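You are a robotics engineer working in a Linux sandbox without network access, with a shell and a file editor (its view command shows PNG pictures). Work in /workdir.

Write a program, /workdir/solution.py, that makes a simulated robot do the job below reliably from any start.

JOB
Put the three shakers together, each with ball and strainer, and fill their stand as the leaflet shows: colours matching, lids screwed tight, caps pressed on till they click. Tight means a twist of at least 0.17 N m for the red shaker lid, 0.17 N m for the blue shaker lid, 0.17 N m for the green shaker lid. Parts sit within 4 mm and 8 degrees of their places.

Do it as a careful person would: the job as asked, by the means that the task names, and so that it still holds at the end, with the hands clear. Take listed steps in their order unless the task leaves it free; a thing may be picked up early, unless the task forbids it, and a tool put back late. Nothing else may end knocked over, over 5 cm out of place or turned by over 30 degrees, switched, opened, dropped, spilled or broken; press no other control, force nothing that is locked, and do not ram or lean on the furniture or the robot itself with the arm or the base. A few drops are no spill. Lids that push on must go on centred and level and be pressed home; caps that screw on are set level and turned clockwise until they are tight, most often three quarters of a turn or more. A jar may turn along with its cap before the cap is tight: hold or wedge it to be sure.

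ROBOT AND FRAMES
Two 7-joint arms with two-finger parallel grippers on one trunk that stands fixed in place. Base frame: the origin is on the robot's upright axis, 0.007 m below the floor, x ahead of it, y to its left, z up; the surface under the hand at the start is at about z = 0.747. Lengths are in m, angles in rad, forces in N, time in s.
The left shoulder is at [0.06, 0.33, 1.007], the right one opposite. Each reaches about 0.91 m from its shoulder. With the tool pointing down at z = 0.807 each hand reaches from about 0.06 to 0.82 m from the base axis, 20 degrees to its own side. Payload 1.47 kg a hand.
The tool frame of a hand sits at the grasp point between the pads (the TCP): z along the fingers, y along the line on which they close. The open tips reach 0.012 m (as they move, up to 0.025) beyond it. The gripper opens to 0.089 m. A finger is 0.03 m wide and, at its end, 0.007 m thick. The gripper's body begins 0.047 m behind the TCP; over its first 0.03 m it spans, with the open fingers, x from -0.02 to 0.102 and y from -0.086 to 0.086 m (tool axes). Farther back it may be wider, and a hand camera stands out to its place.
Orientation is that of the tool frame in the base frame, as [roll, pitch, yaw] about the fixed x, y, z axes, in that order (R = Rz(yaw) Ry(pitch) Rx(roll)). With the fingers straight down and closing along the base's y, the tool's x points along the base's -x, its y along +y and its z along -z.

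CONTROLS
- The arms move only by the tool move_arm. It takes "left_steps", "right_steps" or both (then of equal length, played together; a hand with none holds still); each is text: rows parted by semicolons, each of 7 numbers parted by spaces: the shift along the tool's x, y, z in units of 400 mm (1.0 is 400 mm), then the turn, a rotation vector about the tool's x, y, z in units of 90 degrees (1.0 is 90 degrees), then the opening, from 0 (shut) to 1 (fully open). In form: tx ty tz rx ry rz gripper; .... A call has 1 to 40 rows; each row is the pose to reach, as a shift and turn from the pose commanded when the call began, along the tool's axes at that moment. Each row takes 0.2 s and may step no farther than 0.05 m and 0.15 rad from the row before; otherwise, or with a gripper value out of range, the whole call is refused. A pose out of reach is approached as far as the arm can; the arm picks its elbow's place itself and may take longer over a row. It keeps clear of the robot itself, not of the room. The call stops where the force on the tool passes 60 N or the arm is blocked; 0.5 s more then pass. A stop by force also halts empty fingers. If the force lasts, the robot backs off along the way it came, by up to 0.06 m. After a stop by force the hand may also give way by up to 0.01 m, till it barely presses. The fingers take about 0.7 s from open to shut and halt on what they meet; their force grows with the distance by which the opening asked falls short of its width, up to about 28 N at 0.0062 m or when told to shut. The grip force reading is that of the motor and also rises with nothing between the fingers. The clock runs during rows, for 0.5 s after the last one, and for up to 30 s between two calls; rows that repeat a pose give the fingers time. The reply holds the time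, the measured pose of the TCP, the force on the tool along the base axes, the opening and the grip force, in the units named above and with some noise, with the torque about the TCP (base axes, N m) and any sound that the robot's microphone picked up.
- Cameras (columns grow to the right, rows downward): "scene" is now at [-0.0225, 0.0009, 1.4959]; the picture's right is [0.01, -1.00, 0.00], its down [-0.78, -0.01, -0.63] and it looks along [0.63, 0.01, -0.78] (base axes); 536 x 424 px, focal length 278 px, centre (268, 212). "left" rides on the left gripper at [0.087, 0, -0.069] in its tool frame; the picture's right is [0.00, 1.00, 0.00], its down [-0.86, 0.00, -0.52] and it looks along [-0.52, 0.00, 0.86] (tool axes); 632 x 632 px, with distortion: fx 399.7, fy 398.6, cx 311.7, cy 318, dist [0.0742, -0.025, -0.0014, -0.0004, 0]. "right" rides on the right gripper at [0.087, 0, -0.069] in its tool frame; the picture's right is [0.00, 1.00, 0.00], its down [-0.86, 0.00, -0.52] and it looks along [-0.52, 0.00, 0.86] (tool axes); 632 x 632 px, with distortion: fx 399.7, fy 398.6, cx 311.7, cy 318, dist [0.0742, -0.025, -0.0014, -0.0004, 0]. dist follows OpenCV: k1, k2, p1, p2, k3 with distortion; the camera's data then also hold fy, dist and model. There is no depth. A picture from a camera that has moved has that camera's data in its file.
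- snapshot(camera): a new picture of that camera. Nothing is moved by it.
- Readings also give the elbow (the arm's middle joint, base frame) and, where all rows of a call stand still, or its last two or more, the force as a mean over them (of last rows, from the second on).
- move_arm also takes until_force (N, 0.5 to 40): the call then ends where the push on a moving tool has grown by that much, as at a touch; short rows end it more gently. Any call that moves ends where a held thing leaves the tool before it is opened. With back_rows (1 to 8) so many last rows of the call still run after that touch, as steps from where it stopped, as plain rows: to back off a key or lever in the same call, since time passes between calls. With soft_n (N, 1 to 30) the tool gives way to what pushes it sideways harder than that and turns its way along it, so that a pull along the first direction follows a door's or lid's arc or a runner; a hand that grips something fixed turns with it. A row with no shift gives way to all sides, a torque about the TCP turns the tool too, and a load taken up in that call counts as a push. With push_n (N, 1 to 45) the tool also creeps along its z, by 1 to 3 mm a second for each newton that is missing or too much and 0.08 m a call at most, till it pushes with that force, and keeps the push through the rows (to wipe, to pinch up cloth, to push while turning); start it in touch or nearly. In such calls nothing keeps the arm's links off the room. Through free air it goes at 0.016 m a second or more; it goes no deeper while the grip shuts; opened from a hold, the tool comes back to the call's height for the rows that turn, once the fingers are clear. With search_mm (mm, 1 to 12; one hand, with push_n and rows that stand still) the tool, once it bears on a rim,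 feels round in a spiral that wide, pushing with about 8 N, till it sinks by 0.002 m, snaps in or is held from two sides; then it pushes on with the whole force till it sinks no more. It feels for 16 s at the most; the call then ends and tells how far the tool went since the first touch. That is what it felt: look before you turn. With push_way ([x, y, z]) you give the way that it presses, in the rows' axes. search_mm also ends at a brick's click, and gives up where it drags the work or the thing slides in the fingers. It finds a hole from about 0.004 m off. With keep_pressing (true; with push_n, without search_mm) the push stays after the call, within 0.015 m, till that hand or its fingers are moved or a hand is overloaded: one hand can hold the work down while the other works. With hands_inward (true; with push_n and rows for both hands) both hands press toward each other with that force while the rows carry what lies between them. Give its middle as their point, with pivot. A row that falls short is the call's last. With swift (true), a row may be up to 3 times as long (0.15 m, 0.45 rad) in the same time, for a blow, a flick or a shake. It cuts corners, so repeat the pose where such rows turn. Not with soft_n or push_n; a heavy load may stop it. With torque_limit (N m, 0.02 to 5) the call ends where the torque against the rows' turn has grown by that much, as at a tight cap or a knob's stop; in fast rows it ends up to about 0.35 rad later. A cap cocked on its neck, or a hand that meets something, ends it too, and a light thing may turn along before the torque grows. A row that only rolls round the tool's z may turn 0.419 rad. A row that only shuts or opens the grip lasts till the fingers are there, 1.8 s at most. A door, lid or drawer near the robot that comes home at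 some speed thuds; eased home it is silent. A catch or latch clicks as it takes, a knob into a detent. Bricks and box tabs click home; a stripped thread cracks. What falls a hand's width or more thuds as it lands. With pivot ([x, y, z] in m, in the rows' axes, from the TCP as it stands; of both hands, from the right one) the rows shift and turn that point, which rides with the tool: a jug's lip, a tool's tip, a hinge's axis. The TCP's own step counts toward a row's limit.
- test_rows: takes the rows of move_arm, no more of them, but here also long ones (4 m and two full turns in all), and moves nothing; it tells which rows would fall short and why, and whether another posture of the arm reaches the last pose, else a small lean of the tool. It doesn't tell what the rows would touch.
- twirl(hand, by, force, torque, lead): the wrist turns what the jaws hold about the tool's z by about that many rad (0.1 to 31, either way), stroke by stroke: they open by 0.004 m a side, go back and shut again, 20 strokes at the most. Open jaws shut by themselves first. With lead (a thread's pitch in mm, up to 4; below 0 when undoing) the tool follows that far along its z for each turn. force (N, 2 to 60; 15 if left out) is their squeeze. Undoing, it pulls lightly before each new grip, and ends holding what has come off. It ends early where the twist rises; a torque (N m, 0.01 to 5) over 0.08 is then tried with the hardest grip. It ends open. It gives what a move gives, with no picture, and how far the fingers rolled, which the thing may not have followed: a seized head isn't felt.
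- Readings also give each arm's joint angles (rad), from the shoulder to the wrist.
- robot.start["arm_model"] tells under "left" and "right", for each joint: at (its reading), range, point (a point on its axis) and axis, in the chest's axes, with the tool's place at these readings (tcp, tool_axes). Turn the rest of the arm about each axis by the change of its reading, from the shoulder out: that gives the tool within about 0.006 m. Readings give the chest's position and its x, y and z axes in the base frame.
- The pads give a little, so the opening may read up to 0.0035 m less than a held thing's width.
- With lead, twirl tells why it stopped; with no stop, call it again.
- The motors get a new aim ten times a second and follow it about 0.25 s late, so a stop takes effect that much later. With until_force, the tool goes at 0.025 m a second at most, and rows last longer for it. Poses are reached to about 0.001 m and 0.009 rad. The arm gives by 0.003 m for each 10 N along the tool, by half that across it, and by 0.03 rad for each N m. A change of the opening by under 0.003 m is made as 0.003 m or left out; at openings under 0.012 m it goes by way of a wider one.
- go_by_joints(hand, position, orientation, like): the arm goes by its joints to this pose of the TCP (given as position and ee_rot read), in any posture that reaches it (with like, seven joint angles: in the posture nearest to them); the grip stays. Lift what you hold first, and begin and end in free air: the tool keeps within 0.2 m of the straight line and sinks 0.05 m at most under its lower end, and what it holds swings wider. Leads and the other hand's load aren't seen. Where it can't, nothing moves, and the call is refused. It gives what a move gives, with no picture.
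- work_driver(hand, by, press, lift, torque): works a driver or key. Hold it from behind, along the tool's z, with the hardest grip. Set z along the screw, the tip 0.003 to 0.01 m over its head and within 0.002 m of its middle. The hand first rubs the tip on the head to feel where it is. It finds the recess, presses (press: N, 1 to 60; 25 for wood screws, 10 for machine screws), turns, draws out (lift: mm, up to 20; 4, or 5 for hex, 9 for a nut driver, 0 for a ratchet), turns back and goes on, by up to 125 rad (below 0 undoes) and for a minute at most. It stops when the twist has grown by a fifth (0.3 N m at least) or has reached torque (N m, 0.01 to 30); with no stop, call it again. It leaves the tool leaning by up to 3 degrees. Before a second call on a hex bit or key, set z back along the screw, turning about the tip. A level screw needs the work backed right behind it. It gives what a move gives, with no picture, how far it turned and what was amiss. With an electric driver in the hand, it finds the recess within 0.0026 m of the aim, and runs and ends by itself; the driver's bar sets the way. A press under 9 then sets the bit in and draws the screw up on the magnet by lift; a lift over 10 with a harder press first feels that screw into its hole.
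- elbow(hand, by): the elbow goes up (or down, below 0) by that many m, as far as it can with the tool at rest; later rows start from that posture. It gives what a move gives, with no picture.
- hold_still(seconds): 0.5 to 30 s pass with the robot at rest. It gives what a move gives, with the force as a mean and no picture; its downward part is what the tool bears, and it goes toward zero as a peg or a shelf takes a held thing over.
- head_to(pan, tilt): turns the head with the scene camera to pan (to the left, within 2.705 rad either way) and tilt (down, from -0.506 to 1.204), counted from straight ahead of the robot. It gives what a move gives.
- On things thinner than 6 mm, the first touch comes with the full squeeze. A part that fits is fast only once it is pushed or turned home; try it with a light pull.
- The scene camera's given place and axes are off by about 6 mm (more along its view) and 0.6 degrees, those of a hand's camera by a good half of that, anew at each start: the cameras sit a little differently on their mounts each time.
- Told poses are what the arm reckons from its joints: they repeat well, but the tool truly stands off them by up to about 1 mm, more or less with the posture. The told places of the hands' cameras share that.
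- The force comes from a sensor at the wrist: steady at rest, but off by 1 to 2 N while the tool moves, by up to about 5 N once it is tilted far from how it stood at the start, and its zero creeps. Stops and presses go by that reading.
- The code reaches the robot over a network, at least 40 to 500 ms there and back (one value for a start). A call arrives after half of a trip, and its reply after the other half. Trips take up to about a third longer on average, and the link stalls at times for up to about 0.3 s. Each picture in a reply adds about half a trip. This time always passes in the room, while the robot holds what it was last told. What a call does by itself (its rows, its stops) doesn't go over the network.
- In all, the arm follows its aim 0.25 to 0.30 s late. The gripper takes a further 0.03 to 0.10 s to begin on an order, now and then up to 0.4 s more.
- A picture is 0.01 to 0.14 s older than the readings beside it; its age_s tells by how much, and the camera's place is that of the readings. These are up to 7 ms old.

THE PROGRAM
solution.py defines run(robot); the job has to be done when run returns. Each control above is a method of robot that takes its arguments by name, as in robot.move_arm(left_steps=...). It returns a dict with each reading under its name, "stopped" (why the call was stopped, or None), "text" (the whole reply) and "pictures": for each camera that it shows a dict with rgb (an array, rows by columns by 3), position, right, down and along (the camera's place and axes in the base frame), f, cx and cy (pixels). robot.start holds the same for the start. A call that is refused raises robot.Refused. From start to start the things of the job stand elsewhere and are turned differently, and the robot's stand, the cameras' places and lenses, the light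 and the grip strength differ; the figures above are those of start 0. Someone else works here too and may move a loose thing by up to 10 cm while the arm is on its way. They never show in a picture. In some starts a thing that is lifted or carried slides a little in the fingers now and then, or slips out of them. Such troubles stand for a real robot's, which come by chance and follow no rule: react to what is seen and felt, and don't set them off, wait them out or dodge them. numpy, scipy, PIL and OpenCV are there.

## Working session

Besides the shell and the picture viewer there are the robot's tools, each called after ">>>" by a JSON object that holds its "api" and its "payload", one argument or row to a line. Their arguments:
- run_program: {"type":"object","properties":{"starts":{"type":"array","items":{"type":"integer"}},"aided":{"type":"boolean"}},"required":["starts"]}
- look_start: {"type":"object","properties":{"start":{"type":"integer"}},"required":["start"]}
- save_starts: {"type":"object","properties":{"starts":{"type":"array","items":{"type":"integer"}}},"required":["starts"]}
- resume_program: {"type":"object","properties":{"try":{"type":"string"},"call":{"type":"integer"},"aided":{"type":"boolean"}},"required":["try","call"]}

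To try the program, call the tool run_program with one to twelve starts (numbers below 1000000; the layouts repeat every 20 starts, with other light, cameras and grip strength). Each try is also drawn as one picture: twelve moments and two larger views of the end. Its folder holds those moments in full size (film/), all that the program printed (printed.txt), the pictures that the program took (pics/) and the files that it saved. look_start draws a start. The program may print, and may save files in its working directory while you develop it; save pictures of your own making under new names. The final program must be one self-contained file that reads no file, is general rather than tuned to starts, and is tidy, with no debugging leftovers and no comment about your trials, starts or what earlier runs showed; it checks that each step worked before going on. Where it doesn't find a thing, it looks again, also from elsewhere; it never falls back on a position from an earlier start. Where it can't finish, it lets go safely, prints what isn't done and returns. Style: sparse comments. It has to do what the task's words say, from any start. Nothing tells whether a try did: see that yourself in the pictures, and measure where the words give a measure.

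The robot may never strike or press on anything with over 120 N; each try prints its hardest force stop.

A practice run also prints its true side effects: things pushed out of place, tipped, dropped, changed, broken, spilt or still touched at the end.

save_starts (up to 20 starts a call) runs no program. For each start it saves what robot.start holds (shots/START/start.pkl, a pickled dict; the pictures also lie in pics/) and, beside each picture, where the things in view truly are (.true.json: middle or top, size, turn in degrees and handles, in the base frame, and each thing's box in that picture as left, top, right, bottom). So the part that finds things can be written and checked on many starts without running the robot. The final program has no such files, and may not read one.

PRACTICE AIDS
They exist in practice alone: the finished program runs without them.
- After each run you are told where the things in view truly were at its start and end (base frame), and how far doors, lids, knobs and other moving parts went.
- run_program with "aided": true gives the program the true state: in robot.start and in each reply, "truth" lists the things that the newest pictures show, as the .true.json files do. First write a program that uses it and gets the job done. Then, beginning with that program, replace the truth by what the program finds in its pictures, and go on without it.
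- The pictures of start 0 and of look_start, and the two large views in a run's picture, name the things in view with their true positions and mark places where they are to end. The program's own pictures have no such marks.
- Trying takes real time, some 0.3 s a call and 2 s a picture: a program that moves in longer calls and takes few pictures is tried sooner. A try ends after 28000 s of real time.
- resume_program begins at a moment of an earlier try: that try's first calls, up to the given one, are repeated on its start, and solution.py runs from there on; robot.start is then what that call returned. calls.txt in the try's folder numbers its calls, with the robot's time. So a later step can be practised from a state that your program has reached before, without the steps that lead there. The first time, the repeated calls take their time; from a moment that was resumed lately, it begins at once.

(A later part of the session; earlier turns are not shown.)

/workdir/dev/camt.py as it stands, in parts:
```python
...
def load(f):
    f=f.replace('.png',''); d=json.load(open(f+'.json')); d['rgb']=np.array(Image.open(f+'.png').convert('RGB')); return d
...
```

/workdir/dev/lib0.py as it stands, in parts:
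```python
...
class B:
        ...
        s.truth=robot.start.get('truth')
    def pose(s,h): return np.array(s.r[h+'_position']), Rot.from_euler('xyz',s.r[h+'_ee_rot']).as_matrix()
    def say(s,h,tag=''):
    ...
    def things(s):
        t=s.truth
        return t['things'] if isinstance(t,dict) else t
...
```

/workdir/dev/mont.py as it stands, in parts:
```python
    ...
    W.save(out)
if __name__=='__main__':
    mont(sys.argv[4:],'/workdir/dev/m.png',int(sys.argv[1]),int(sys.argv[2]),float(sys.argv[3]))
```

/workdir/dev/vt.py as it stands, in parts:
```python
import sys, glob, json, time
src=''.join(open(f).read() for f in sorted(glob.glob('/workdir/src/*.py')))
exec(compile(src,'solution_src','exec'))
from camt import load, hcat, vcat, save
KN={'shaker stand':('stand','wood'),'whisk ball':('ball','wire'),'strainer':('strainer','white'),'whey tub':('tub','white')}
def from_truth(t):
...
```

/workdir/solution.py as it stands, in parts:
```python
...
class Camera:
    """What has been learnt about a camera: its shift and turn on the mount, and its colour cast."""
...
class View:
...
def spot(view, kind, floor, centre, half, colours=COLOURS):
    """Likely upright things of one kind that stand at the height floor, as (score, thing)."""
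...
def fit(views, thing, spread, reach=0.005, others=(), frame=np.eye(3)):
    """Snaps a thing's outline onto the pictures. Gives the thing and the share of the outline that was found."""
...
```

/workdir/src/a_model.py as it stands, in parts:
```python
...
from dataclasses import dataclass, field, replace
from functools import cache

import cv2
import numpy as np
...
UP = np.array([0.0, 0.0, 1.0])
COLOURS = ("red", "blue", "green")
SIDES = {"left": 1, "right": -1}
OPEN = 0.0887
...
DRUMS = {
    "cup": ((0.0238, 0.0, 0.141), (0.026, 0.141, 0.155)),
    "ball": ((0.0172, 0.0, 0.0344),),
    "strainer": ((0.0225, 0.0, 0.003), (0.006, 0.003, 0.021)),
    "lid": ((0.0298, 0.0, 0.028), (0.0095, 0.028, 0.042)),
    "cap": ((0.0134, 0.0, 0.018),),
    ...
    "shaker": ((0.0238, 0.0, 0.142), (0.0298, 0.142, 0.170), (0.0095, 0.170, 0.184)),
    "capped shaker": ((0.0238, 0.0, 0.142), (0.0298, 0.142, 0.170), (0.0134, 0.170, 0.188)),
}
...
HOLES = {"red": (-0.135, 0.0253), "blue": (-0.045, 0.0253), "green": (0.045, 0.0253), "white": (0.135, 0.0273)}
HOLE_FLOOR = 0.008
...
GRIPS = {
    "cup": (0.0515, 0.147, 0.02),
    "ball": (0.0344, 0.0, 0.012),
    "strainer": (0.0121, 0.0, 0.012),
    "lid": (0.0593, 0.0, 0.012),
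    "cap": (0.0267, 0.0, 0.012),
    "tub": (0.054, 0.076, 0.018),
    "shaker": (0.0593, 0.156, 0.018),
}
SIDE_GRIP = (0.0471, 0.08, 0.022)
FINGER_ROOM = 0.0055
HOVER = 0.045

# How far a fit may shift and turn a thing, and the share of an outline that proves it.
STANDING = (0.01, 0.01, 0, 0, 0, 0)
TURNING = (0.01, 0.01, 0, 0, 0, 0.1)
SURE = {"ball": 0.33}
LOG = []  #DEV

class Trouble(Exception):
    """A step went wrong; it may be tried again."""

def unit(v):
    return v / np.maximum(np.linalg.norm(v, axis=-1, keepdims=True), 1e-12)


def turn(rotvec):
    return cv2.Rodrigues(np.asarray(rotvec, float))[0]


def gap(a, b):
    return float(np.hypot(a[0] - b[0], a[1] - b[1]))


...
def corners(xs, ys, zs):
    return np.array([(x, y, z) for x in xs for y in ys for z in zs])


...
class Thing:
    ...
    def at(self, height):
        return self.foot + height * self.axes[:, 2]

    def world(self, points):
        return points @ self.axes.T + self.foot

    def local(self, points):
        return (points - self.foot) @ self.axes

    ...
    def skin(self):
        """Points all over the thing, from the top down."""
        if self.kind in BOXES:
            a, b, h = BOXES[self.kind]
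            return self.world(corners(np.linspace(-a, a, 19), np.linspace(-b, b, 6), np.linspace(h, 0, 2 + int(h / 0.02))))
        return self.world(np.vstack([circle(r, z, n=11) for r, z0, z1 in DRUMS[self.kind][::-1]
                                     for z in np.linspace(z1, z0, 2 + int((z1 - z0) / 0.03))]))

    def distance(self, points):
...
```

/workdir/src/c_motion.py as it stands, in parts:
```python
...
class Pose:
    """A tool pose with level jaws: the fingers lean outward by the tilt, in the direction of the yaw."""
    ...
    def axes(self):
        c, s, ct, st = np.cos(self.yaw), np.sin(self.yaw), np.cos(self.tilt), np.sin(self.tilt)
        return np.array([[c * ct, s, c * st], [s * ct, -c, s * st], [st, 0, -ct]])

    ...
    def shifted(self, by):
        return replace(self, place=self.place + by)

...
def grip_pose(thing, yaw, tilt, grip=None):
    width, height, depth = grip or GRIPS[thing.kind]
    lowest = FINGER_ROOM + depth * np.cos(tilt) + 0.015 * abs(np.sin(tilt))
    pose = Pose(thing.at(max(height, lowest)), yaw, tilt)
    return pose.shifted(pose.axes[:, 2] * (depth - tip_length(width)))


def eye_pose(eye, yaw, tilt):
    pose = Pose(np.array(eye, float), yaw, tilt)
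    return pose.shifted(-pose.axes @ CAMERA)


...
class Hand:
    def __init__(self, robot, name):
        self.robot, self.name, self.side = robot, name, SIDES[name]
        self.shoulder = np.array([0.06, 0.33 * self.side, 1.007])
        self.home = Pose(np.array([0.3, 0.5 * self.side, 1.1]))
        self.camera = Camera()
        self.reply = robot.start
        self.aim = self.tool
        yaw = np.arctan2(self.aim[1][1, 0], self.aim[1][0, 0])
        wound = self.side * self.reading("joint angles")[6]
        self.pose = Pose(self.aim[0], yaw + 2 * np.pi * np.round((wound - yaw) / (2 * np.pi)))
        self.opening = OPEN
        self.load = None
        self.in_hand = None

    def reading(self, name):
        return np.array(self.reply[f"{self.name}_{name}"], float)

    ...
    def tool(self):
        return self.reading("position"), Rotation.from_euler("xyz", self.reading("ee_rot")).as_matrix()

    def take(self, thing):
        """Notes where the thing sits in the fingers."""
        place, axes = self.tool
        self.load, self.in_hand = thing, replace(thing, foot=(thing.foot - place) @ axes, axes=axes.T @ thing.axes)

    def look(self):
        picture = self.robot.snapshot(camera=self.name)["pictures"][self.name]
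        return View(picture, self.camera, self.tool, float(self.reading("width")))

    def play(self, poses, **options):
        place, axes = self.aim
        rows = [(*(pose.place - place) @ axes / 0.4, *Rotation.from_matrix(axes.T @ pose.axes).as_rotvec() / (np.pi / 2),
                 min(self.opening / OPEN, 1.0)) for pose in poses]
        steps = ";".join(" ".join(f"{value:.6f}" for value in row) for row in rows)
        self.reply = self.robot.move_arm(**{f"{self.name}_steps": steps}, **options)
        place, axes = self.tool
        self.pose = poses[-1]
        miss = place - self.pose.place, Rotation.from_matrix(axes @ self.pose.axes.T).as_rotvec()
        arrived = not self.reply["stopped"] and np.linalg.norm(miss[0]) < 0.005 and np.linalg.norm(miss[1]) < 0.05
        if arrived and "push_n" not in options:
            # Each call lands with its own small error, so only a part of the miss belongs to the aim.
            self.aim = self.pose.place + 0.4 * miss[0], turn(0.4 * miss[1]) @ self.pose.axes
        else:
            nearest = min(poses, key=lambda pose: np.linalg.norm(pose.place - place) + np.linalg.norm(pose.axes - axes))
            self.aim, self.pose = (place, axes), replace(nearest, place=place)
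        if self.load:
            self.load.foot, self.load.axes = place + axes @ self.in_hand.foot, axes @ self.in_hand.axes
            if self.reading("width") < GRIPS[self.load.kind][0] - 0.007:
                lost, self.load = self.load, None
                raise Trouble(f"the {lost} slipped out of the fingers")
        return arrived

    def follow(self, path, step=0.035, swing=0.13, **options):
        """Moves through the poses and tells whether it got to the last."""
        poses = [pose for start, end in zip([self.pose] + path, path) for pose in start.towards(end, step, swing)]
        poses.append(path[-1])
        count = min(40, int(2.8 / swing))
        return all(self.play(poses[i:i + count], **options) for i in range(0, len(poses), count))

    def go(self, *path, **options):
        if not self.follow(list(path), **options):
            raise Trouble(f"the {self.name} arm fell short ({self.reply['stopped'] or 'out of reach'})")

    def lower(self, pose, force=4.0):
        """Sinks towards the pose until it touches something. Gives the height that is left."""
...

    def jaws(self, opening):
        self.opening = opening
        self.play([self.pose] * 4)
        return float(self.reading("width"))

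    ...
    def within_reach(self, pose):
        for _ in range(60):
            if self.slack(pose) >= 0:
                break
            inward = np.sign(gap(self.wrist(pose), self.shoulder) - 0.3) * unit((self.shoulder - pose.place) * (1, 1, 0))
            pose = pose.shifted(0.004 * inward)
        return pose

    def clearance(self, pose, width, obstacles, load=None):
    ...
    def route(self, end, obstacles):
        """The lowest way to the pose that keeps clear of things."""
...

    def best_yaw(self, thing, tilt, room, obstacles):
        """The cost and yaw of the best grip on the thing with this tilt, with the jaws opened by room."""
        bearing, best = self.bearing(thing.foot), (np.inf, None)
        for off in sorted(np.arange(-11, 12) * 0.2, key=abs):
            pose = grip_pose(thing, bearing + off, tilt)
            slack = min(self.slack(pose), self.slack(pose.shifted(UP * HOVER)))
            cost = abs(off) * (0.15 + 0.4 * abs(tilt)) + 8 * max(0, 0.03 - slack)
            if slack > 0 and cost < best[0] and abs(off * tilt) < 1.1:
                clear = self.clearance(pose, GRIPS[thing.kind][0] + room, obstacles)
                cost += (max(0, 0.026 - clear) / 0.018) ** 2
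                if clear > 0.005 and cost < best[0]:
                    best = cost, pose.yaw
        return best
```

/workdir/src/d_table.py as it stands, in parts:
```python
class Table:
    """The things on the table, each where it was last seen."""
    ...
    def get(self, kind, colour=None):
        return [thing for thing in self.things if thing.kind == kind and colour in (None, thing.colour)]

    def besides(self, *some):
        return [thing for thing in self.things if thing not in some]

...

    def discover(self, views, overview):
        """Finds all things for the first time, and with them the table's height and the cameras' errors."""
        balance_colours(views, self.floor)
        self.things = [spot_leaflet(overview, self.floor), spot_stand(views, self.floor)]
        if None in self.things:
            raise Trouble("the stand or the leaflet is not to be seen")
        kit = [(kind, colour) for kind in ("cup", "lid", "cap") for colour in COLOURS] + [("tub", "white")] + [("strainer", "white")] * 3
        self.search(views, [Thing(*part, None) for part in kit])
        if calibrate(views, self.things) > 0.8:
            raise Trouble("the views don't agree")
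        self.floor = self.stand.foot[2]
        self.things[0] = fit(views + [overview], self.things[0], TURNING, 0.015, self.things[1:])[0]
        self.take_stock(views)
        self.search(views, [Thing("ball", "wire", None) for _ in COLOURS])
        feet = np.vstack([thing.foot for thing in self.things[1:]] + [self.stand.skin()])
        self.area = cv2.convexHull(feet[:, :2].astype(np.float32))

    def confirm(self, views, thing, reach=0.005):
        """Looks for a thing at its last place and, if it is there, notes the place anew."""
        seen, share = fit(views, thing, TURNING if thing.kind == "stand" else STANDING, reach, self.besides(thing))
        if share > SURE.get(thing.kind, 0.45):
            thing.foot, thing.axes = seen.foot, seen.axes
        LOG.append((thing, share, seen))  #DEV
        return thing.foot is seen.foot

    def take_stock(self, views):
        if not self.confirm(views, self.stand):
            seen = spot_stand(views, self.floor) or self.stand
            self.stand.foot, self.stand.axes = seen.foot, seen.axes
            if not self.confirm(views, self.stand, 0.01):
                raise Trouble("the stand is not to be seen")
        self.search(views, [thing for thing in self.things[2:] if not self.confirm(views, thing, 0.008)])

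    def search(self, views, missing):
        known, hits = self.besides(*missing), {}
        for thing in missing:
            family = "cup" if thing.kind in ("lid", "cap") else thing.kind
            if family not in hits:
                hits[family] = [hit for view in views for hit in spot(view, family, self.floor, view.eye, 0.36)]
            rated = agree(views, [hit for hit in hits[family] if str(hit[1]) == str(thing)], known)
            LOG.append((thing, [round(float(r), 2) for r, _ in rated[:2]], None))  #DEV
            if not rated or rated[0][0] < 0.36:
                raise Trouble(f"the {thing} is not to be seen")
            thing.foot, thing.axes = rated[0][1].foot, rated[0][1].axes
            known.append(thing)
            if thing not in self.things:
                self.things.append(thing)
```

```bash
cd /workdir && cat > src/e_job.py <<'EOF'

@dataclass
class Choice:
    hand: Hand
    tilt: float
    yaw_from: float
    yaw_to: float


def seated(thing, base):
    """The thing as it sits on the base: the stand, a cup or shaker, or its own kind at a free place."""
    if base.kind == "stand":
        foot = base.world(np.array([HOLES[thing.colour][0], 0, HOLE_FLOOR]))
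    else:
        foot = base.at(0 if base.kind == thing.kind else SEATS[thing.kind])
    return Thing(thing.kind, thing.colour, foot)


class Job:
    def __init__(self, robot):
        self.robot = robot
        self.left, self.right = self.hands = [Hand(robot, name) for name in SIDES]
        self.table = Table()

    # Looking

    def wake(self):
        for hand in self.hands:
            raised = hand.pose.shifted(UP * (hand.home.place[2] - hand.pose.place[2]))
            hand.go(raised, raised, replace(hand.home, yaw=raised.yaw / 2), hand.home)

    def survey(self):
        views = []
        for shift in ((0, 0, 0), (0.06, 0.07, -0.02), (-0.06, -0.09, -0.02)):
            for hand in self.hands:
                hand.opening = OPEN
                for x, y, z, yaw, tilt in SURVEY:
                    eye = (np.array([x, y, z]) + shift) * (1, hand.side, 1)
                    self.travel(hand, hand.within_reach(eye_pose(eye, yaw * hand.side, tilt)))
                    views.append(hand.look())
            try:
                if self.table.area is not None:
                    return self.table.take_stock(views)
                self.park(self.right)
                return self.table.discover(views, View(self.robot.snapshot(camera="scene")["pictures"]["scene"], Camera()))
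            except Trouble as trouble:
                print(f"{trouble}; looking again")
        raise Trouble("not every part could be found")

    def sight(self, hand, thing, view=None):
        """Notes where the thing is now and tells how far off it was."""
        view, before = view or hand.look(), thing.foot
        if not self.table.confirm([view], thing):
            if thing.kind == "stand" or self.table.in_stand(thing):
                raise Trouble(f"the {thing} is not where it was")
            self.table.search([view], [thing], thing.foot, 0.14)
            raise Moved(f"the {thing} has moved")
        return gap(before, thing.foot)

    # Planning

    def choose(self, thing, base, obstacles=None):
        """The best hand and grip to take the thing to its seat on the base, if there is any."""
        obstacles = [other for other in obstacles or self.table.things if other is not thing]
        around_seat = [other for other in obstacles if other is not base or base.kind == "stand"]
        least, best = np.inf, None
        for tilt in (t for t in TILTS if t <= MOST_TILT[thing.kind]):
            for hand in self.hands:
                cost = 1.5 * abs(tilt) + (tilt < 0) * 0.3
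                cost_to, yaw_to = hand.best_yaw(seated(thing, base), tilt, LET_GO, around_seat, least - cost)
                cost_from, yaw_from = hand.best_yaw(thing, tilt, GAPE, obstacles, least - cost - cost_to)
                if cost + cost_to + cost_from < least:
                    least, best = cost + cost_to + cost_from, Choice(hand, tilt, yaw_from, yaw_to)
        return best

    def arrange(self, thing, suits):
        """Moves the thing to a free place that suits, unless its own does."""
        if not suits(thing):
            for place in self.table.free_places(thing):
                if suits(place) and self.choose(thing, place):
                    return self.transfer(thing, place)
            raise Trouble(f"there is no room to handle the {thing}")

    # Moving things

    def park(self, hand):
        if hand.pose is not hand.home:
            hand.go(*hand.route(hand.home, self.table.things))

    def travel(self, hand, pose):
        other = self.right if hand is self.left else self.left
        if not other.load:
            self.park(other)
        hand.go(*hand.route(pose, self.table.besides(hand.load)))

    def grasp(self, hand, thing, yaw, tilt, grip=None, hover=HOVER):
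        width = (grip or GRIPS[thing.kind])[0]
        hand.opening = width + GAPE
        self.travel(hand, grip_pose(thing, yaw, tilt, grip).shifted(UP * hover))
        self.sight(hand, thing)
        pose = grip_pose(thing, yaw, tilt, grip)
        if hand.lower(pose) > 0.004:
            raise Trouble(f"something is in the way at the {thing}")
        if self.sight(hand, thing) > 0.002:
            hand.go(grip_pose(thing, yaw, tilt, grip))
        if abs(hand.jaws(0) - width) > 0.004:
            hand.jaws(width + GAPE)
            raise Trouble(f"the fingers missed the {thing}")
        self.table.confirm([hand.look()], thing, 0.003)
        hand.take(thing)

    def check_load(self, hand, view):
        """Notes whether the load has slid in the fingers."""
        thing = hand.load
        seen, share = fit([view], thing, SLIDING, 0.006, frame=hand.tool[1])
        dev_held(hand, thing, seen, share)  #DEV
        if share > SURE and max(np.linalg.norm(seen.at(z) - thing.at(z)) for z in (0, thing.height)) > 0.0015:
            thing.foot, thing.axes = seen.foot, seen.axes
            hand.take(thing)

    def set_down(self, hand, base, yaw):
        """Lines the load up over its seat and lowers it until it sits."""
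        thing = hand.load
        entry = 0.0 if base.kind == thing.kind else base.at(base.height)[2] - seated(thing, base).foot[2]

        def over_seat(height):
            return hand.carrying(seated(thing, base).foot + UP * height, yaw)

        for _ in range(3):
            pose = over_seat(entry + 0.02)
            self.travel(hand, pose.shifted(-0.05 * pose.ahead * (base.kind != "stand" and entry > 0)))
            view = hand.look()
            self.check_load(hand, view)
            if entry:
                self.sight(hand, base, view)
            hand.go(over_seat(entry + 0.02), over_seat(entry + 0.02), over_seat(entry + 0.006), step=0.015)
            beyond = 0.0 if thing.kind == "ball" and entry else 0.005
            above = hand.lower(over_seat(-beyond)) - beyond
            dev_say(hand, f"   set above {above * 1000:.1f}")  #DEV
            if above < 0.0045:
                return
            hand.go(over_seat(entry + 0.02))
        raise Trouble(f"the {thing} doesn't go into its place")

    def let_go(self, hand):
        thing, hand.load = hand.load, None
        hand.jaws(hand.reading("width") + (0.007 if thing.kind == "strainer" else LET_GO))
        hand.go(hand.within_reach(hand.pose.shifted(UP * HOVER)), step=0.015)

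    def transfer(self, thing, base):
        """Takes the thing to its seat on the base, by way of a free place if no single grip will do."""
        self.arrange(thing, lambda place: self.choose(place, base, self.table.besides(thing)))
        choice = self.choose(thing, base)
        if choice is None:
            raise Moved(f"the {thing} is hard to get at")
        hand = choice.hand
        dev_say(hand, f"{thing} {thing.foot.round(3)[:2]} -> {base} {seated(thing, base).foot.round(3)[:2]} {hand.name} t{choice.tilt} y{choice.yaw_from:.1f} {choice.yaw_to:.1f}")  #DEV
        self.grasp(hand, thing, choice.yaw_from, choice.tilt)
        hand.go(hand.within_reach(hand.pose.shifted(UP * HOVER)), step=0.015)
        self.set_down(hand, base, choice.yaw_to)
        if thing.kind == "cap" and base.kind == "shaker":
            self.press(hand)
        self.let_go(hand)
        thing.foot, thing.axes = seated(thing, base).foot, np.eye(3)
        self.check_seat(hand, thing, base)

    def check_seat(self, hand, thing, base):
        if thing.kind == "ball" and base.kind == "cup":
            self.travel(hand, eye_pose(base.at(0.3), hand.pose.yaw, max(hand.pose.tilt, 0.45)))
        view = hand.look()
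        seen, share = fit([view], thing, FREE, 0.004)
        dev_held(hand, thing, seen, share, "   seat")  #DEV

    def press(self, hand):
        for force in (10, 20, 30, 40):
            hand.follow([hand.pose.shifted(-UP * (0.003 + force * 0.0004))], step=0.001, until_force=force)
            dev_say(hand, f"   press {force} foot {(hand.load.foot[2] - self.table.floor) * 1000:.1f}")  #DEV
            if "snap" in hand.heard or "click" in hand.heard:
                return
        raise Trouble(f"the {hand.load} didn't click")

    def tighten(self, shaker):
        """The left hand holds the cup from the side while the right one turns the lid."""
        holder, hand = self.hands
        yaw = self.holds(shaker, self.table.besides(shaker))[0][1]
        self.grasp(holder, shaker, yaw, np.pi / 2, (SIDE_GRIP[0], SIDE_GRIP[1] + self.table.floor - shaker.foot[2], SIDE_GRIP[2]), 0.12)
        dev_say(holder, f"holding yaw {yaw} q {holder.reading('joint angles')} elbow {holder.reading('elbow')}")  #DEV
        bearing, width = hand.bearing(shaker.foot), GRIPS["lid"][0]
        hand.opening = width + 0.016
        self.travel(hand, grip_pose(shaker, bearing, 0).shifted(UP * HOVER))
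        self.sight(hand, shaker)
        first = yaw + np.pi
        hand.go(grip_pose(shaker, first, 0).shifted(UP * HOVER), swing=0.14)
        if hand.lower(grip_pose(shaker, first, 0, SCREW_GRIP)) > 0.004:
            raise Trouble(f"something is in the way at the {shaker}")
        tight = False
        for _ in range(8):
            hand.jaws(0)
            tight = hand.twist(first - np.pi)
            hand.jaws(width + 0.009)
            if tight:
                break
            hand.go(replace(hand.pose, yaw=first), swing=0.14)
        hand.go(hand.pose.shifted(UP * HOVER), step=0.015)
        shaker.foot = np.array([*shaker.foot[:2], self.table.floor])
        holder.take(shaker)
        self.travel(hand, grip_pose(shaker, bearing, 0).shifted(UP * HOVER))
        self.check_seat(hand, shaker, shaker)
        self.park(hand)
        holder.load = None
        holder.jaws(OPEN)
        holder.go(holder.pose.shifted(UP * 0.13))
        if not tight:
            raise Trouble(f"the lid of the {shaker} doesn't get tight")

    def holds(self, place, obstacles):
        """Side grips of the left hand on a cup at this place, as (things in the way, yaw), the best first."""
        found = []
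        for yaw in (-1.57, -1.35, -1.8, -1.1, -2.0, -0.85):
            pose = grip_pose(place, yaw, np.pi / 2, SIDE_GRIP)
            if self.left.slack(pose) > 0.02 and (pose.place - 0.247 * pose.ahead)[0] > 0.27:
                found.append(([thing for thing in obstacles if self.left.clearance(pose, OPEN, [thing]) < 0.012], yaw))
        return sorted(found, key=lambda hold: sum(1 if self.table.is_loose(thing) else 100 for thing in hold[0]))

    def workplace(self, cup):
        """A cleared place on the table where one hand can hold the cup and the other turn its lid."""
        others, best = self.table.besides(cup), None
        for place in self.table.free_places(cup, 0.0):
            turning = [grip_pose(replace(place, kind="shaker"), yaw, 0) for yaw in range(6)]
            holds = self.right.slack(turning[0].shifted(UP * HOVER)) > 0.015 and self.holds(place, others)
            if holds:
                blocking = set(holds[0][0]) | {thing for thing in others if thing.distance(place.at(0.15)) < 0.085
                                               or thing.distance(place.at(0.01)) < 0.045}
                if all(map(self.table.is_loose, blocking)) and (best is None or len(blocking) < len(best[0])):
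                    best = blocking, place, grip_pose(place, holds[0][1], np.pi / 2, SIDE_GRIP)
                    if not blocking:
                        break
        if best is None:
            raise Trouble("there is no room to screw a lid on")
        blocking, place, hold = best
        for thing in blocking:
            self.arrange(thing, lambda at: self.left.clearance(hold, OPEN, [at]) > 0.03 and gap(at.foot, place.foot) > 0.12)
        return place

    # The leaflet's steps

    def place_stand(self):
        """Draws the stand nearer if a hole is out of reach, and takes out what its cups would bar."""
        table, stand = self.table, self.table.stand
        way = unit(np.array([-stand.foot[0], 0.1 - stand.foot[1], 0]))
        for pull in np.arange(0, 0.26, 0.02):
            goal = replace(stand, foot=stand.foot + way * pull)
            if self.can_fill(goal):
                break
        else:
            raise Trouble("the stand is out of reach")
        if pull:
            lane = [replace(stand, foot=stand.foot + way * s) for s in np.linspace(0, pull + 0.02, 5)]
            for thing in filter(table.is_loose, table.things):
                if min(ghost.distance(thing.at(0.01)) for ghost in lane) < thing.radius + 0.008:
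                    self.arrange(thing, lambda at: min(ghost.distance(at.at(0.01)) for ghost in lane) > at.radius + 0.03)
            self.pull_stand(way * (pull + 0.02))
        cups = [seated(Thing("shaker", colour, None), stand) for colour in COLOURS]
        for thing in [thing for thing in table.things if table.is_loose(thing) and thing.kind != "cup"]:
            later = cups + [other for other in table.besides(thing) if other.kind != "cup"]
            self.arrange(thing, lambda at: self.choose(at, at, later))

    def can_fill(self, stand):
        shakers = [seated(Thing("shaker", colour, None), stand) for colour in COLOURS]
        fixed = [self.table.things[0], stand] + shakers
        loads = [(seated(Thing("tub", "white", None), stand), None)]
        for shaker in shakers:
            loads += [(shaker, shaker)] + [(seated(Thing(kind, "white", None), shaker), shaker) for kind in ("strainer", "cap")]
        return all(self.choose(thing, thing, [other for other in fixed if other is not base]) for thing, base in loads)

    def pull_stand(self, by):
        """Pinches the wall beside the nearest empty hole and slides the stand along."""
        stand, grips = self.table.stand, []
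        for x, _ in HOLES.values():
            for side, tilt, hand in product((1, -1), (0.0, 0.25, 0.5), self.hands):
                ahead = stand.axes[:, 0] * np.sign(stand.axes[:, 0] @ (stand.foot - hand.shoulder))
                wall = replace(stand, foot=stand.world(np.array([x, side * 0.033, 0])))
                pose = grip_pose(wall, np.arctan2(ahead[1], ahead[0]), tilt)
                if hand.slack(pose.shifted(UP * HOVER)) > 0.01 and hand.clearance(pose, 0.046, self.table.besides(stand)) > 0.008:
                    grips.append((tilt + 3 * wall.foot[0], hand, stand.local(wall.foot), pose))
        if not grips:
            raise Trouble("the stand can't be gripped")
        _, hand, wall, pose = min(grips, key=lambda grip: grip[0])
        hand.opening = 0.046
        self.travel(hand, pose.shifted(UP * HOVER))
        self.sight(hand, stand)
        pose = grip_pose(replace(stand, foot=stand.world(wall)), pose.yaw, pose.tilt)
        gripped = hand.lower(pose) < 0.004 and abs(hand.jaws(0) - GRIPS["stand"][0]) < 0.005
        arrived = gripped and hand.follow([pose.shifted(by)], step=0.006, until_force=20)
        dev_say(hand, f"pull {by} {gripped} {arrived}")  #DEV
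        stand.foot = stand.foot + (hand.pose.place - pose.place) * (1, 1, 0)
        hand.jaws(0.04)
        hand.go(hand.pose.shifted(UP * HOVER))
        self.sight(hand, stand)
        if not arrived:
            raise Trouble("the stand didn't come along")

    def cup_in(self, colour):
        self.transfer(self.table.get("cup", colour)[0], self.table.stand)

    def drop_in(self, kind, colour):
        cup = self.table.get("cup", colour)[0]
        parts = sorted(self.table.get(kind), key=lambda part: -part.foot[1])
        part = next((part for part in parts if self.choose(part, cup)), None) or next(
            (part for part in parts if self.choose(part, part)), parts[0])
        self.transfer(part, cup)
        self.table.things.remove(part)

    def lid_on(self, colour):
        for cup, lid in zip(self.table.get("cup", colour), self.table.get("lid", colour)):
            self.transfer(cup, self.workplace(cup))
            self.transfer(lid, cup)
            self.table.things.remove(lid)
            cup.kind, cup.foot = "shaker", lid.foot - UP * DRUMS["shaker"][1][1]
        self.tighten(self.table.get("shaker", colour)[0])

    def shaker_back(self, colour):
        self.transfer(self.table.get("shaker", colour)[0], self.table.stand)

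    def cap_on(self, colour):
        cap, shaker = self.table.get("cap", colour)[0], self.table.get("shaker", colour)[0]
        self.transfer(cap, shaker)
        self.table.things.remove(cap)
        shaker.kind = "capped shaker"

    def tub_in(self):
        self.transfer(self.table.get("tub")[0], self.table.stand)

    def steps(self):
        farthest_first = sorted(COLOURS, key=lambda colour: -self.table.get("cup", colour)[0].foot[0])
        steps = [("stand within reach", self.place_stand)]
        steps += [(f"{colour} cup in the stand", self.cup_in, colour) for colour in farthest_first]
        steps += [(f"{kind} in the {colour} cup", self.drop_in, kind, colour) for kind in ("ball", "strainer") for colour in COLOURS]
        for colour in COLOURS:
            steps += [(f"{colour} lid tight", self.lid_on, colour), (f"{colour} shaker in the stand", self.shaker_back, colour)]
        steps += [(f"{colour} cap on", self.cap_on, colour) for colour in COLOURS]
        return steps + [("tub in the stand", self.tub_in)]

    def attempt(self, step, *details):
        for _ in range(4):
            try:
                return step(*details)
            except Moved as trouble:
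                print(trouble)
                if any(hand.load for hand in self.hands):
                    raise
        raise Trouble("too many tries")


def run(robot):
    job = Job(robot)
    dev_start(job)  #DEV
    job.wake()
    job.survey()
    for name, *step in job.steps():
        job.attempt(*step)
    for hand in job.hands:
        job.park(hand)
    print("done")
EOF
python3 - <<'EOF'
def sub(f,*pairs):
    s=open('/workdir/src/'+f).read()
    for a,b in pairs:
        assert a in s,a
        s=s.replace(a,b)
    open('/workdir/src/'+f,'w').write(s)
sub('a_model.py',('from functools import cache\n','from functools import cache\nfrom itertools import product\n'),
('''    "shaker": (0.0593, 0.156, 0.018),
}
SIDE_GRIP = (0.0471, 0.08, 0.022)
''','''    "shaker": (0.0593, 0.156, 0.018),
    "stand": (0.024, 0.026, 0.012),
}
SIDE_GRIP = (0.0471, 0.08, 0.016)
SCREW_GRIP = (0.0593, 0.156, 0.011)
SEATS = {"ball": 0.154, "strainer": 0.142, "lid": 0.148, "cap": 0.172}
TILTS = (0.0, 0.2, -0.25, 0.4, 0.6, 0.8, 1.0, 1.2)
MOST_TILT = {"cup": 1.2, "ball": 1.0, "strainer": 0.8, "lid": 0.8, "cap": 0.6, "tub": 1.2, "shaker": 1.0}
GAPE, LET_GO = 0.024, 0.012
TIGHT = 0.4
'''),
('SURE = {"ball": 0.33}\n','''SLIDING = (0.003, 0, 0.003, 0, 0.1, 0)
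FREE = (0.003, 0.003, 0.003, 0.1, 0.1, 0)
SURE = 0.35

# Camera places, yaws and tilts from which the left hand looks over the table; the right one mirrors them.
SURVEY = ((0.38, 0.42, 1.15, 0, 0.54), (0.58, 0.44, 1.15, 0, 0.54), (0.77, 0.4, 1.16, 0, 0.65),
          (0.76, 0.13, 1.16, -0.2, 0.65), (0.56, 0.12, 1.15, -0.2, 0.54), (0.38, 0.13, 1.15, -0.2, 0.54),
          (0.5, 0.08, 1.13, -1.9, 0.3), (0.6, 0.3, 1.11, 1.2, 0.25), (0.58, 0.28, 1.33, 0, 0.6))
'''),
('''def unit(v):''','''class Moved(Trouble):
    """A thing was found at a new place; the step has to be planned again."""


def unit(v):'''))
sub('c_motion.py',('''def best_yaw(self, thing, tilt, room, obstacles):''','''def best_yaw(self, thing, tilt, room, obstacles, budget):'''),
('''        bearing, best = self.bearing(thing.foot), (np.inf, None)
        for off in sorted(np.arange(-11, 12) * 0.2, key=abs):
            pose = grip_pose(thing, bearing + off, tilt)
            slack = min(self.slack(pose), self.slack(pose.shifted(UP * HOVER)))
            cost = abs(off) * (0.15 + 0.4 * abs(tilt)) + 8 * max(0, 0.03 - slack)
            if slack > 0 and cost < best[0] and abs(off * tilt) < 1.1:
                clear = self.clearance(pose, GRIPS[thing.kind][0] + room, obstacles)
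                cost += (max(0, 0.026 - clear) / 0.018) ** 2
                if clear > 0.005 and cost < best[0]:
                    best = cost, pose.yaw
        return best
''','''        bearing, best = self.bearing(thing.foot), (np.inf, None)
        for off in sorted(np.arange(-11, 12) * 0.2, key=abs):
            cost = abs(off) * (0.15 + 0.4 * abs(tilt))
            if cost >= min(budget, best[0]) or abs(off * tilt) > 1.1:
                break
            pose = grip_pose(thing, bearing + off, tilt)
            slack = min(self.slack(pose), self.slack(pose.shifted(UP * HOVER)))
            if slack > 0:
                clear = self.clearance(pose, GRIPS[thing.kind][0] + room, obstacles)
                cost += 12 * max(0, 0.03 - slack) + (max(0, 0.026 - clear) / 0.018) ** 2
                if clear > 0.005 and cost < best[0]:
                    best = cost, pose.yaw
        return best
'''),
('''        self.in_hand = None
''','''        self.in_hand = None
        self.heard = ""
'''),
('''    def look(self):''','''    def carrying(self, foot, yaw):
        """The pose that holds the load upright with its foot at this place."""
        axis = self.in_hand.axes[:, 2]
        pose = Pose(foot, yaw, np.arctan2(axis[0], -axis[2]))
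        return pose.shifted(-pose.axes @ self.in_hand.foot)

    def look(self):'''),
('''        self.load, self.in_hand = thing,''','''        self.heard = ""
        self.load, self.in_hand = thing,'''),
('''        self.pose = poses[-1]
''','''        self.pose = poses[-1]
        self.heard += self.reply["text"].partition("heard:")[2].partition("\\n")[0]
'''),
('''    def jaws(self, opening):''','''    def twist(self, yaw):
        """Turns the gripped lid clockwise to this yaw, pressing lightly. Tells whether it got tight."""
        rest, tight = self.reading("torque")[2], False
        for _ in range(8):
            against = self.reading("torque")[2] - rest
            tight = against > TIGHT
            if tight or self.pose.yaw < yaw + 0.1:
                break
            end = replace(self.pose, yaw=max(yaw, self.pose.yaw - 1.7))
            self.follow([end], swing=0.06, push_n=8, torque_limit=max(0.05, 0.8 * TIGHT - against))
            dev_say(self, f"   twist yaw {self.pose.yaw:.2f} z {self.pose.place[2]:.4f}", True)  #DEV
        self.play([self.pose] * 6, push_n=1)
        return tight

    def jaws(self, opening):'''))
sub('d_table.py',('''        if share > SURE.get(thing.kind, 0.45):
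''','''        dev_seen(views, thing, seen, share)  #DEV
        if share > SURE:
'''),('        LOG.append((thing, share, seen))  #DEV\n        return thing.foot is seen.foot','        return share > SURE'),
('def search(self, views, missing):','def search(self, views, missing, centre=None, half=0.36):'),
('spot(view, family, self.floor, view.eye, 0.36)]','spot(view, family, self.floor, view.eye if centre is None else centre, half)]'),
('rated[0][0] < 0.36','rated[0][0] < 0.3'),
('''    def discover(''','''    def in_stand(self, thing):
        return self.stand.distance(thing.at(0.01)) < 0

    def is_loose(self, thing):
        return thing.kind in DRUMS and not self.in_stand(thing)

    def free_places(self, thing, least=0.02):
        """The thing as it would stand at the free places among the parts, roomy and handy ones first."""
        feet = corners(np.arange(0.3, 0.85, 0.02), np.arange(-0.6, 0.6, 0.02), [self.floor])
        feet = feet[[cv2.pointPolygonTest(self.area, (x, y), False) > 0 for x, y, _ in feet]]
        room = np.min([other.distance(feet + UP * 0.002) for other in self.besides(thing)], axis=0) - thing.radius
        cost = np.linalg.norm(feet[:, :2] - (0.5, 0.0), axis=1) + 6 * np.maximum(0, 0.06 - room)
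        return [Thing(thing.kind, thing.colour, feet[i]) for i in np.argsort(cost) if room[i] > least]

    def discover('''))
sub('e_job.py',('least, best = np.inf, None','least, best = 10.0, None'))
EOF
cat > dev/devlog.py <<'EOF'


# ---- development aids
import pickle, time, traceback
DEV = dict(views=[], truth=None, job=None, out=None, lines=[], calls=0)
def dlog(s):
    DEV['lines'].append(s)
    if DEV['job']:
        with open('log.txt', 'a') as f: f.write(s + '\n')
def mm(v): return '(' + ' '.join('%.1f' % (1000 * x) for x in v) + ')'
def dev_true(thing):
    t = DEV['truth'] or []
    t = t['things'] if isinstance(t, dict) else t
    key = {'shaker': 'cup', 'capped shaker': 'cup'}.get(thing.kind, thing.kind)
    mid = thing.at(0.0775) if key == 'cup' else thing.middle
    c = [x for x in t if x['name'].endswith(key) and (thing.colour not in COLOURS or x['name'].startswith(thing.colour))]
    if not c: return ''
    x = min(c, key=lambda x: np.linalg.norm(x['centre'] - mid))
    return ' err%s tt%s' % (mm(mid - x['centre']), x['tilt'])
def dev_seen(views, thing, seen, share):
    LOG.append((thing, share, seen))
    if len(views) == 1:
        dlog('   #%d seen %s d%s q%.2f%s' % (DEV['calls'], thing, mm((seen.foot - thing.foot)[:2]), share, dev_true(seen)))
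        DEV['views'][-1]['fits'].append(('seen', vars(thing).copy()))
def dev_held(hand, thing, seen, share, tag='   held'):
    A = turn(UP * hand.pose.yaw)
    dlog('%s #%d %s d%s lean%.1f q%.2f%s' % (tag, DEV['calls'], thing, mm((seen.foot - thing.foot) @ A), np.degrees(seen.lean), share, dev_true(seen)))
    DEV['views'][-1]['fits'].append((tag.strip(), vars(thing).copy()))
def dev_say(hand, s, force=False):
    dlog('%s |#%d %.0fs%s%s' % (s, DEV['calls'], hand.reply['time_s'], ' F%s T%s' % (hand.reading('contact_force').round(0).tolist(), hand.reading('torque').round(2).tolist()) if force else '', hand.heard))
class Spy:
    def __init__(s, robot): s.robot = robot
    def __getattr__(s, k):
        f = getattr(s.robot, k)
        if k in ('start', 'Refused'): return f
        def g(**kw):
            r = f(**kw); DEV['calls'] += 1
            if k == 'snapshot':
                DEV['truth'] = r.get('truth'); j = DEV['job']; h = getattr(j, kw['camera'], None)
                if h: DEV['views'].append(dict(call=DEV['calls'], hand=h.name, tool=h.tool, width=float(h.reading('width')), truth=r.get('truth'), fits=[], things=[vars(t).copy() for t in j.table.things if t], floor=j.table.floor))
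            elif 'heard' in r['text'] or (r['stopped'] and not ({'until_force', 'torque_limit'} & set(kw))) or 'out of reach' in r['text']:
                dlog('   ! #%d %s' % (DEV['calls'], [l[:150] for l in r['text'].split('\n') if not l.startswith(('left_', 'right_', 'time_s', 'chest', 'head ', 'left joints', 'right joints', 'truth'))]))
            return r
        return g
def dev_start(job): DEV['job'] = job
_run, _print = run, print
def print(*a): _print(*a); dlog('>> #%d ' % DEV['calls'] + ' '.join(map(str, a)))
def run(robot):
    t0 = time.process_time()
    try: _run(Spy(robot))
    except Exception as e:
        dlog(traceback.format_exc()); _print('CRASH', repr(e))
    j = DEV['job']; dlog('cpu %.0f' % (time.process_time() - t0))
    pickle.dump(dict(views=DEV['views'], area=j.table.area, cams={h.name: vars(h.camera) for h in j.hands}), open('dev.pkl', 'wb'))
EOF
cat > build.sh <<'EOF'
#!/bin/bash
# ./build.sh dev|final
cd /workdir
if [ "$1" = final ]; then cat src/*.py | grep -v '#DEV' > solution.py; else cat src/*.py dev/devlog.py > solution.py; fi
python3 -B -c "import solution" && wc -l solution.py
EOF
cat > dev/sub.py <<'EOF'
def sub(f,*pairs):
    s=open('/workdir/src/'+f).read()
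    for a,b in pairs:
        assert s.count(a)==1,(s.count(a),a)
        s=s.replace(a,b)
    open('/workdir/src/'+f,'w').write(s)
def between(f,a,b,new):
    s=open('/workdir/src/'+f).read(); i=s.index(a); j=s.index(b,i) if b else len(s)
    open('/workdir/src/'+f,'w').write(s[:i]+new+s[j:])
EOF
chmod +x build.sh; ./build.sh dev
sed -i "s#^src=.*#src=''.join(open(f).read() for f in sorted(glob.glob('/workdir/src/*.py'))+['/workdir/dev/devlog.py']); open('/tmp/solution_src.py','w').write(src)#; s#'solution_src'#'/tmp/solution_src.py'#" dev/vt.py
cat > dev/dry.py <<'EOF'
"""Dry run of the planner on the true layouts, with a perfect robot and no vision."""
from vt import *
import pickle
def layout(s):
    T={}
    for f in glob.glob(f'/workdir/shots/{s}/pics/*.true.json'):
        for t in json.load(open(f))['things']: T[(t['name'],tuple(t['centre']))]=t
    th=[x for x in map(from_truth,T.values()) if x]; th.sort(key=lambda t:t.kind!='stand')
    st=pickle.load(open(f'/workdir/shots/{s}/start.pkl','rb'))
    import os; f=f'/workdir/shots/{s}/leaf.pkl'
    if not os.path.exists(f):
        g=dict(globals()); import inspect; exec(inspect.getsource(spot_leaflet).replace('0.45','0.1'),g)
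        pickle.dump(vars(g['spot_leaflet'](View(st['pictures']['scene'],Camera()),th[0].foot[2])),open(f,'wb'))
    return st,[Thing(**pickle.load(open(f,'rb')))]+th
class R: pass
def play(self,poses,**o):
    self.pose=poses[-1]; self.reply=dict(self.reply); n=self.name
    self.reply[n+'_position']=self.pose.place; self.reply[n+'_ee_rot']=Rotation.from_matrix(self.pose.axes).as_euler('xyz')
    if self.opening: self.reply[n+'_width']=self.opening; self.was=self.opening
    else: self.reply[n+'_width']=self.was-GAPE
    self.heard='snap'; assert min(map(self.slack,poses))>-0.012,min(map(self.slack,poses)); return True
Hand.play=play; Hand.look=lambda s:None; Hand.twist=lambda s,y:True
Table.confirm=lambda *a:True; Job.check_load=Job.check_seat=Job.check_lid=lambda *a:None
import warnings; warnings.simplefilter('ignore')
def dry(s,jit=0):
    r=R(); r.start,th=layout(s%20); j=Job(r); T=j.table; T.things=th; T.floor=th[1].foot[2]; rng=np.random.default_rng(s)
    T.area=cv2.convexHull(np.vstack([t.foot for t in th[1:]]+[th[1].skin()])[:,:2].astype('f4'))
    for k,c,n in [(k,c,1) for k in('cup','lid','cap') for c in COLOURS]+[('tub','white',1),('strainer','white',3),('ball','wire',3)]:
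        while len(T.get(k,c))<n: p=T.free_places(Thing(k,c,None),0.035); T.things.append(p[rng.integers(min(len(p),30))])
    if s>=20:
        for t in ([T.stand] if s>=40 else [])+[T.things[i] for i in rng.integers(2,len(T.things),3)]:
            for _ in range(200):
                a=rng.uniform(0,6.3); g=replace(t,foot=t.foot+rng.uniform(.02,.1)*np.array([np.cos(a),np.sin(a),0]))
                if min(o.distance(g.skin()).min() for o in T.besides(t))>.015 and cv2.pointPolygonTest(T.area,tuple(g.foot[:2]),True)>-.02: t.foot=g.foot; break
    DEV['lines'].clear(); t0=time.time(); j.wake(); res='ok'
    try:
        for name,*step in j.steps(): step[0](*step[1:])
    except (Trouble,AssertionError) as e: res='FAIL %s: %r'%(name,e)
    L=[l for l in DEV['lines'] if '->' in l]
    _print(s,res,'%.0fs'%(time.time()-t0),len(L),'moves; tilts',' '.join(l.split('[')[0].split()[-1][:3]+l.split(' t')[-1][:4].strip() for l in L if abs(float(l.split(' t')[-1].split()[0]))>.5),*[l[:30] for l in DEV['lines'] if l.startswith('pull')])
if __name__=='__main__':
    for s in map(int,sys.argv[1:]): dry(s)
    if len(sys.argv)==2: _print('\n'.join(l for l in DEV['lines'] if not l.startswith(' ')))
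EOF
cd dev; export OMP_NUM_THREADS=1; (python3 dry.py $(seq 0 9) & python3 dry.py $(seq 10 19); wait) 2>&1 | tail -40
```

```text
1313 solution.py
Traceback (most recent call last):
  File "/workdir/dev/dry.py", line 42, in <module>
    for s in map(int,sys.argv[1:]): dry(s)
                                    ~~~^^^
  File "/workdir/dev/dry.py", line 40, in dry
    _print(s,res,'%.0fs'%(time.time()-t0),len(L),'moves; tilts',' '.join(l.split('[')[0].split()[-1][:3]+l.split(' t')[-1][:4].strip() for l in L if abs(float(l.split(' t')[-1].split()[0]))>.5),*[l[:30] for l in DEV['lines'] if l.startswith('pull')])
    ^^^^^^
NameError: name '_print' is not defined. Did you mean: 'print'?
Traceback (most recent call last):
  File "/workdir/dev/dry.py", line 42, in <module>
    for s in map(int,sys.argv[1:]): dry(s)
                                    ~~~^^^
  File "/workdir/dev/dry.py", line 40, in dry
    _print(s,res,'%.0fs'%(time.time()-t0),len(L),'moves; tilts',' '.join(l.split('[')[0].split()[-1][:3]+l.split(' t')[-1][:4].strip() for l in L if abs(float(l.split(' t')[-1].split()[0]))>.5),*[l[:30] for l in DEV['lines'] if l.startswith('pull')])
    ^^^^^^
NameError: name '_print' is not defined. Did you mean: 'print'?
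```

```bash
cd /workdir/dev; echo "print=_print" >> vt.py; sed -i 's/_print/print/g' dry.py; export OMP_NUM_THREADS=1; (timeout 500 python3 -u dry.py $(seq 0 9) & timeout 500 python3 -u dry.py $(seq 10 19); wait) 2>&1 | tail -40
```

```text
10 ok 2s 22 moves; tilts cap0.6
0 ok 3s 22 moves; tilts cap0.6
1 ok 3s 23 moves; tilts cup0.6
11 ok 3s 22 moves; tilts 
2 ok 3s 22 moves; tilts cup0.6
12 ok 2s 22 moves; tilts cup0.8 cup0.6 bal0.6 str0.6 cup0.6 sha0.6 cap0.6 cap0.6
13 ok 3s 22 moves; tilts cup0.6
3 ok 4s 22 moves; tilts 
14 ok 4s 22 moves; tilts 
4 ok 3s 22 moves; tilts cap0.6
5 ok 3s 22 moves; tilts cup0.8
6 ok 2s 22 moves; tilts bal0.6
7 ok 3s 22 moves; tilts 
8 ok 3s 22 moves; tilts 
9 ok 3s 22 moves; tilts 
15 FAIL stand within reach: Trouble('there is no room to handle the green cap') 59s 3 moves; tilts  pull [-0.15563323 -0.03712545 
16 ok 4s 22 moves; tilts cup0.8 bal0.8
17 ok 2s 22 moves; tilts cup1.0 cap0.6
18 ok 5s 23 moves; tilts cup0.8 cup0.6 bal0.6 str0.6 cup0.6 sha0.6 cap0.6 pull [-0.11987282  0.0055234  
19 ok 3s 23 moves; tilts cup0.6 bal0.6 str0.6 cup0.6 sha0.6 cap0.6
```

```bash
cd /workdir; ./build.sh dev
```

```text
1313 solution.py
```

>>> {"api": "run_program", "payload": {
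  "starts": [0,27],
  "aided": true
}}

```text
start 0: the program ran to its end; ended at 605 s after 333 calls; force stops 0; side effects: none; picture: runs/015_start0/film.png
truly, at the start (base frame, m): shaker stand middle [0.689, 0.073, 0.763], turned -86.0 degrees; red shaker cup middle [0.552, 0.211, 0.825], turned -177.0 degrees; whisk ball middle [0.418, 0.064, 0.764], turned -177.0 degrees; strainer middle [0.722, 0.318, 0.758], turned -22.0 degrees; blue shaker cup middle [0.818, 0.325, 0.825], turned -105.0 degrees; whisk ball middle [0.575, 0.378, 0.764], turned -67.0 degrees; strainer middle [0.532, 0.041, 0.758], turned 55.0 degrees; green shaker cup middle [0.473, 0.303, 0.825], turned 118.0 degrees; whisk ball middle [0.582, 0.312, 0.764], turned -44.0 degrees; strainer middle [0.435, -0.085, 0.758], turned 115.0 degrees; whey tub middle [0.444, -0.249, 0.789], turned 81.0 degrees; red shaker lid middle [0.713, -0.326, 0.768], turned -92.0 degrees; red spout cap middle [0.614, -0.29, 0.756], turned 102.0 degrees; blue shaker lid middle [0.618, -0.374, 0.768], turned -117.0 degrees; blue spout cap middle [0.593, -0.075, 0.756], turned 61.0 degrees; green shaker lid middle [0.686, -0.223, 0.768], turned -121.0 degrees
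truly, at the end (base frame, m): shaker stand middle [0.689, 0.073, 0.763], turned -86.0 degrees; red shaker cup middle [0.479, 0.019, 0.825], turned 59.0 degrees; blue shaker cup middle [0.686, 0.119, 0.833], turned -120.0 degrees; strainer middle [0.687, 0.119, 0.908], turned 67.0 degrees; green shaker cup middle [0.693, 0.029, 0.833], turned 74.0 degrees; strainer middle [0.694, 0.028, 0.908], turned 138.0 degrees; whey tub middle [0.444, -0.249, 0.789], turned 81.0 degrees; red shaker lid middle [0.479, 0.019, 0.91], turned -29.0 degrees; red spout cap middle [0.614, -0.29, 0.756], turned 102.0 degrees; blue shaker lid middle [0.618, -0.374, 0.768], turned -117.0 degrees; blue spout cap middle [0.593, -0.075, 0.756], turned 61.0 degrees; green shaker lid middle [0.686, -0.223, 0.768], turned -121.0 degrees; green spout cap middle [0.575, -0.201, 0.756], turned 104.0 degrees; leaflet middle [0.864, -0.15, 0.88], turned -87.0 degrees
CRASH Refused('row 1 steps farther than a row can; nothing moved')

start 27: the program ran to its end; ended at 225 s after 89 calls; force stops 0; side effects: sk cup red is still touched; picture: runs/015_start27/film.png
truly, at the start (base frame, m): shaker stand middle [0.734, 0.118, 0.758], turned -87.0 degrees; red shaker cup middle [0.637, 0.041, 0.82], turned -172.0 degrees; whisk ball middle [0.571, 0.362, 0.759], turned 85.0 degrees; strainer middle [0.628, 0.149, 0.753], turned 110.0 degrees; blue shaker cup middle [0.655, 0.349, 0.82], turned -176.0 degrees; whisk ball middle [0.5, 0.242, 0.759], turned 100.0 degrees; strainer middle [0.529, 0.108, 0.753], turned -7.0 degrees; green shaker cup middle [0.647, 0.46, 0.82], turned 152.0 degrees; whisk ball middle [0.495, 0.346, 0.759], turned 90.0 degrees; strainer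 middle [0.484, -0.026, 0.753], turned -73.0 degrees; whey tub middle [0.616, -0.038, 0.784], turned 15.0 degrees; red shaker lid middle [0.645, -0.252, 0.763], turned -153.0 degrees; red spout cap middle [0.477, 0.043, 0.751], turned -80.0 degrees; blue shaker lid middle [0.588, -0.131, 0.763], turned 15.0 degrees; blue spout cap middle [0.444, -0.208, 0.751], turned 94.0 degrees; green shaker lid middle [0.73, -0.138, 0.763], turned -109.0 degrees
truly, at the end (base frame, m): shaker stand middle [0.734, 0.118, 0.758], turned -87.0 degrees; red shaker cup middle [0.637, 0.042, 0.944], turned -172.0 degrees; whisk ball middle [0.571, 0.362, 0.759], turned 85.0 degrees; strainer middle [0.628, 0.149, 0.753], turned 110.0 degrees; blue shaker cup middle [0.733, 0.162, 0.828], turned 168.0 degrees; whisk ball middle [0.5, 0.242, 0.759], turned 100.0 degrees; strainer middle [0.529, 0.108, 0.753], turned -7.0 degrees; green shaker cup middle [0.736, 0.072, 0.828], turned 97.0 degrees; whisk ball middle [0.495, 0.346, 0.759], turned 90.0 degrees; strainer middle [0.484, -0.026, 0.753], turned -73.0 degrees; whey tub middle [0.616, -0.038, 0.784], turned 15.0 degrees; red shaker lid middle [0.645, -0.252, 0.763], turned -153.0 degrees; red spout cap middle [0.477, 0.043, 0.751], turned -80.0 degrees; blue shaker lid middle [0.588, -0.131, 0.763], turned 15.0 degrees; blue spout cap middle [0.444, -0.208, 0.751], turned 94.0 degrees; green shaker lid middle [0.73, -0.138, 0.763], turned -109.0 degrees
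the blue cup has moved
CRASH Trouble('the left arm fell short (out of reach)')
```

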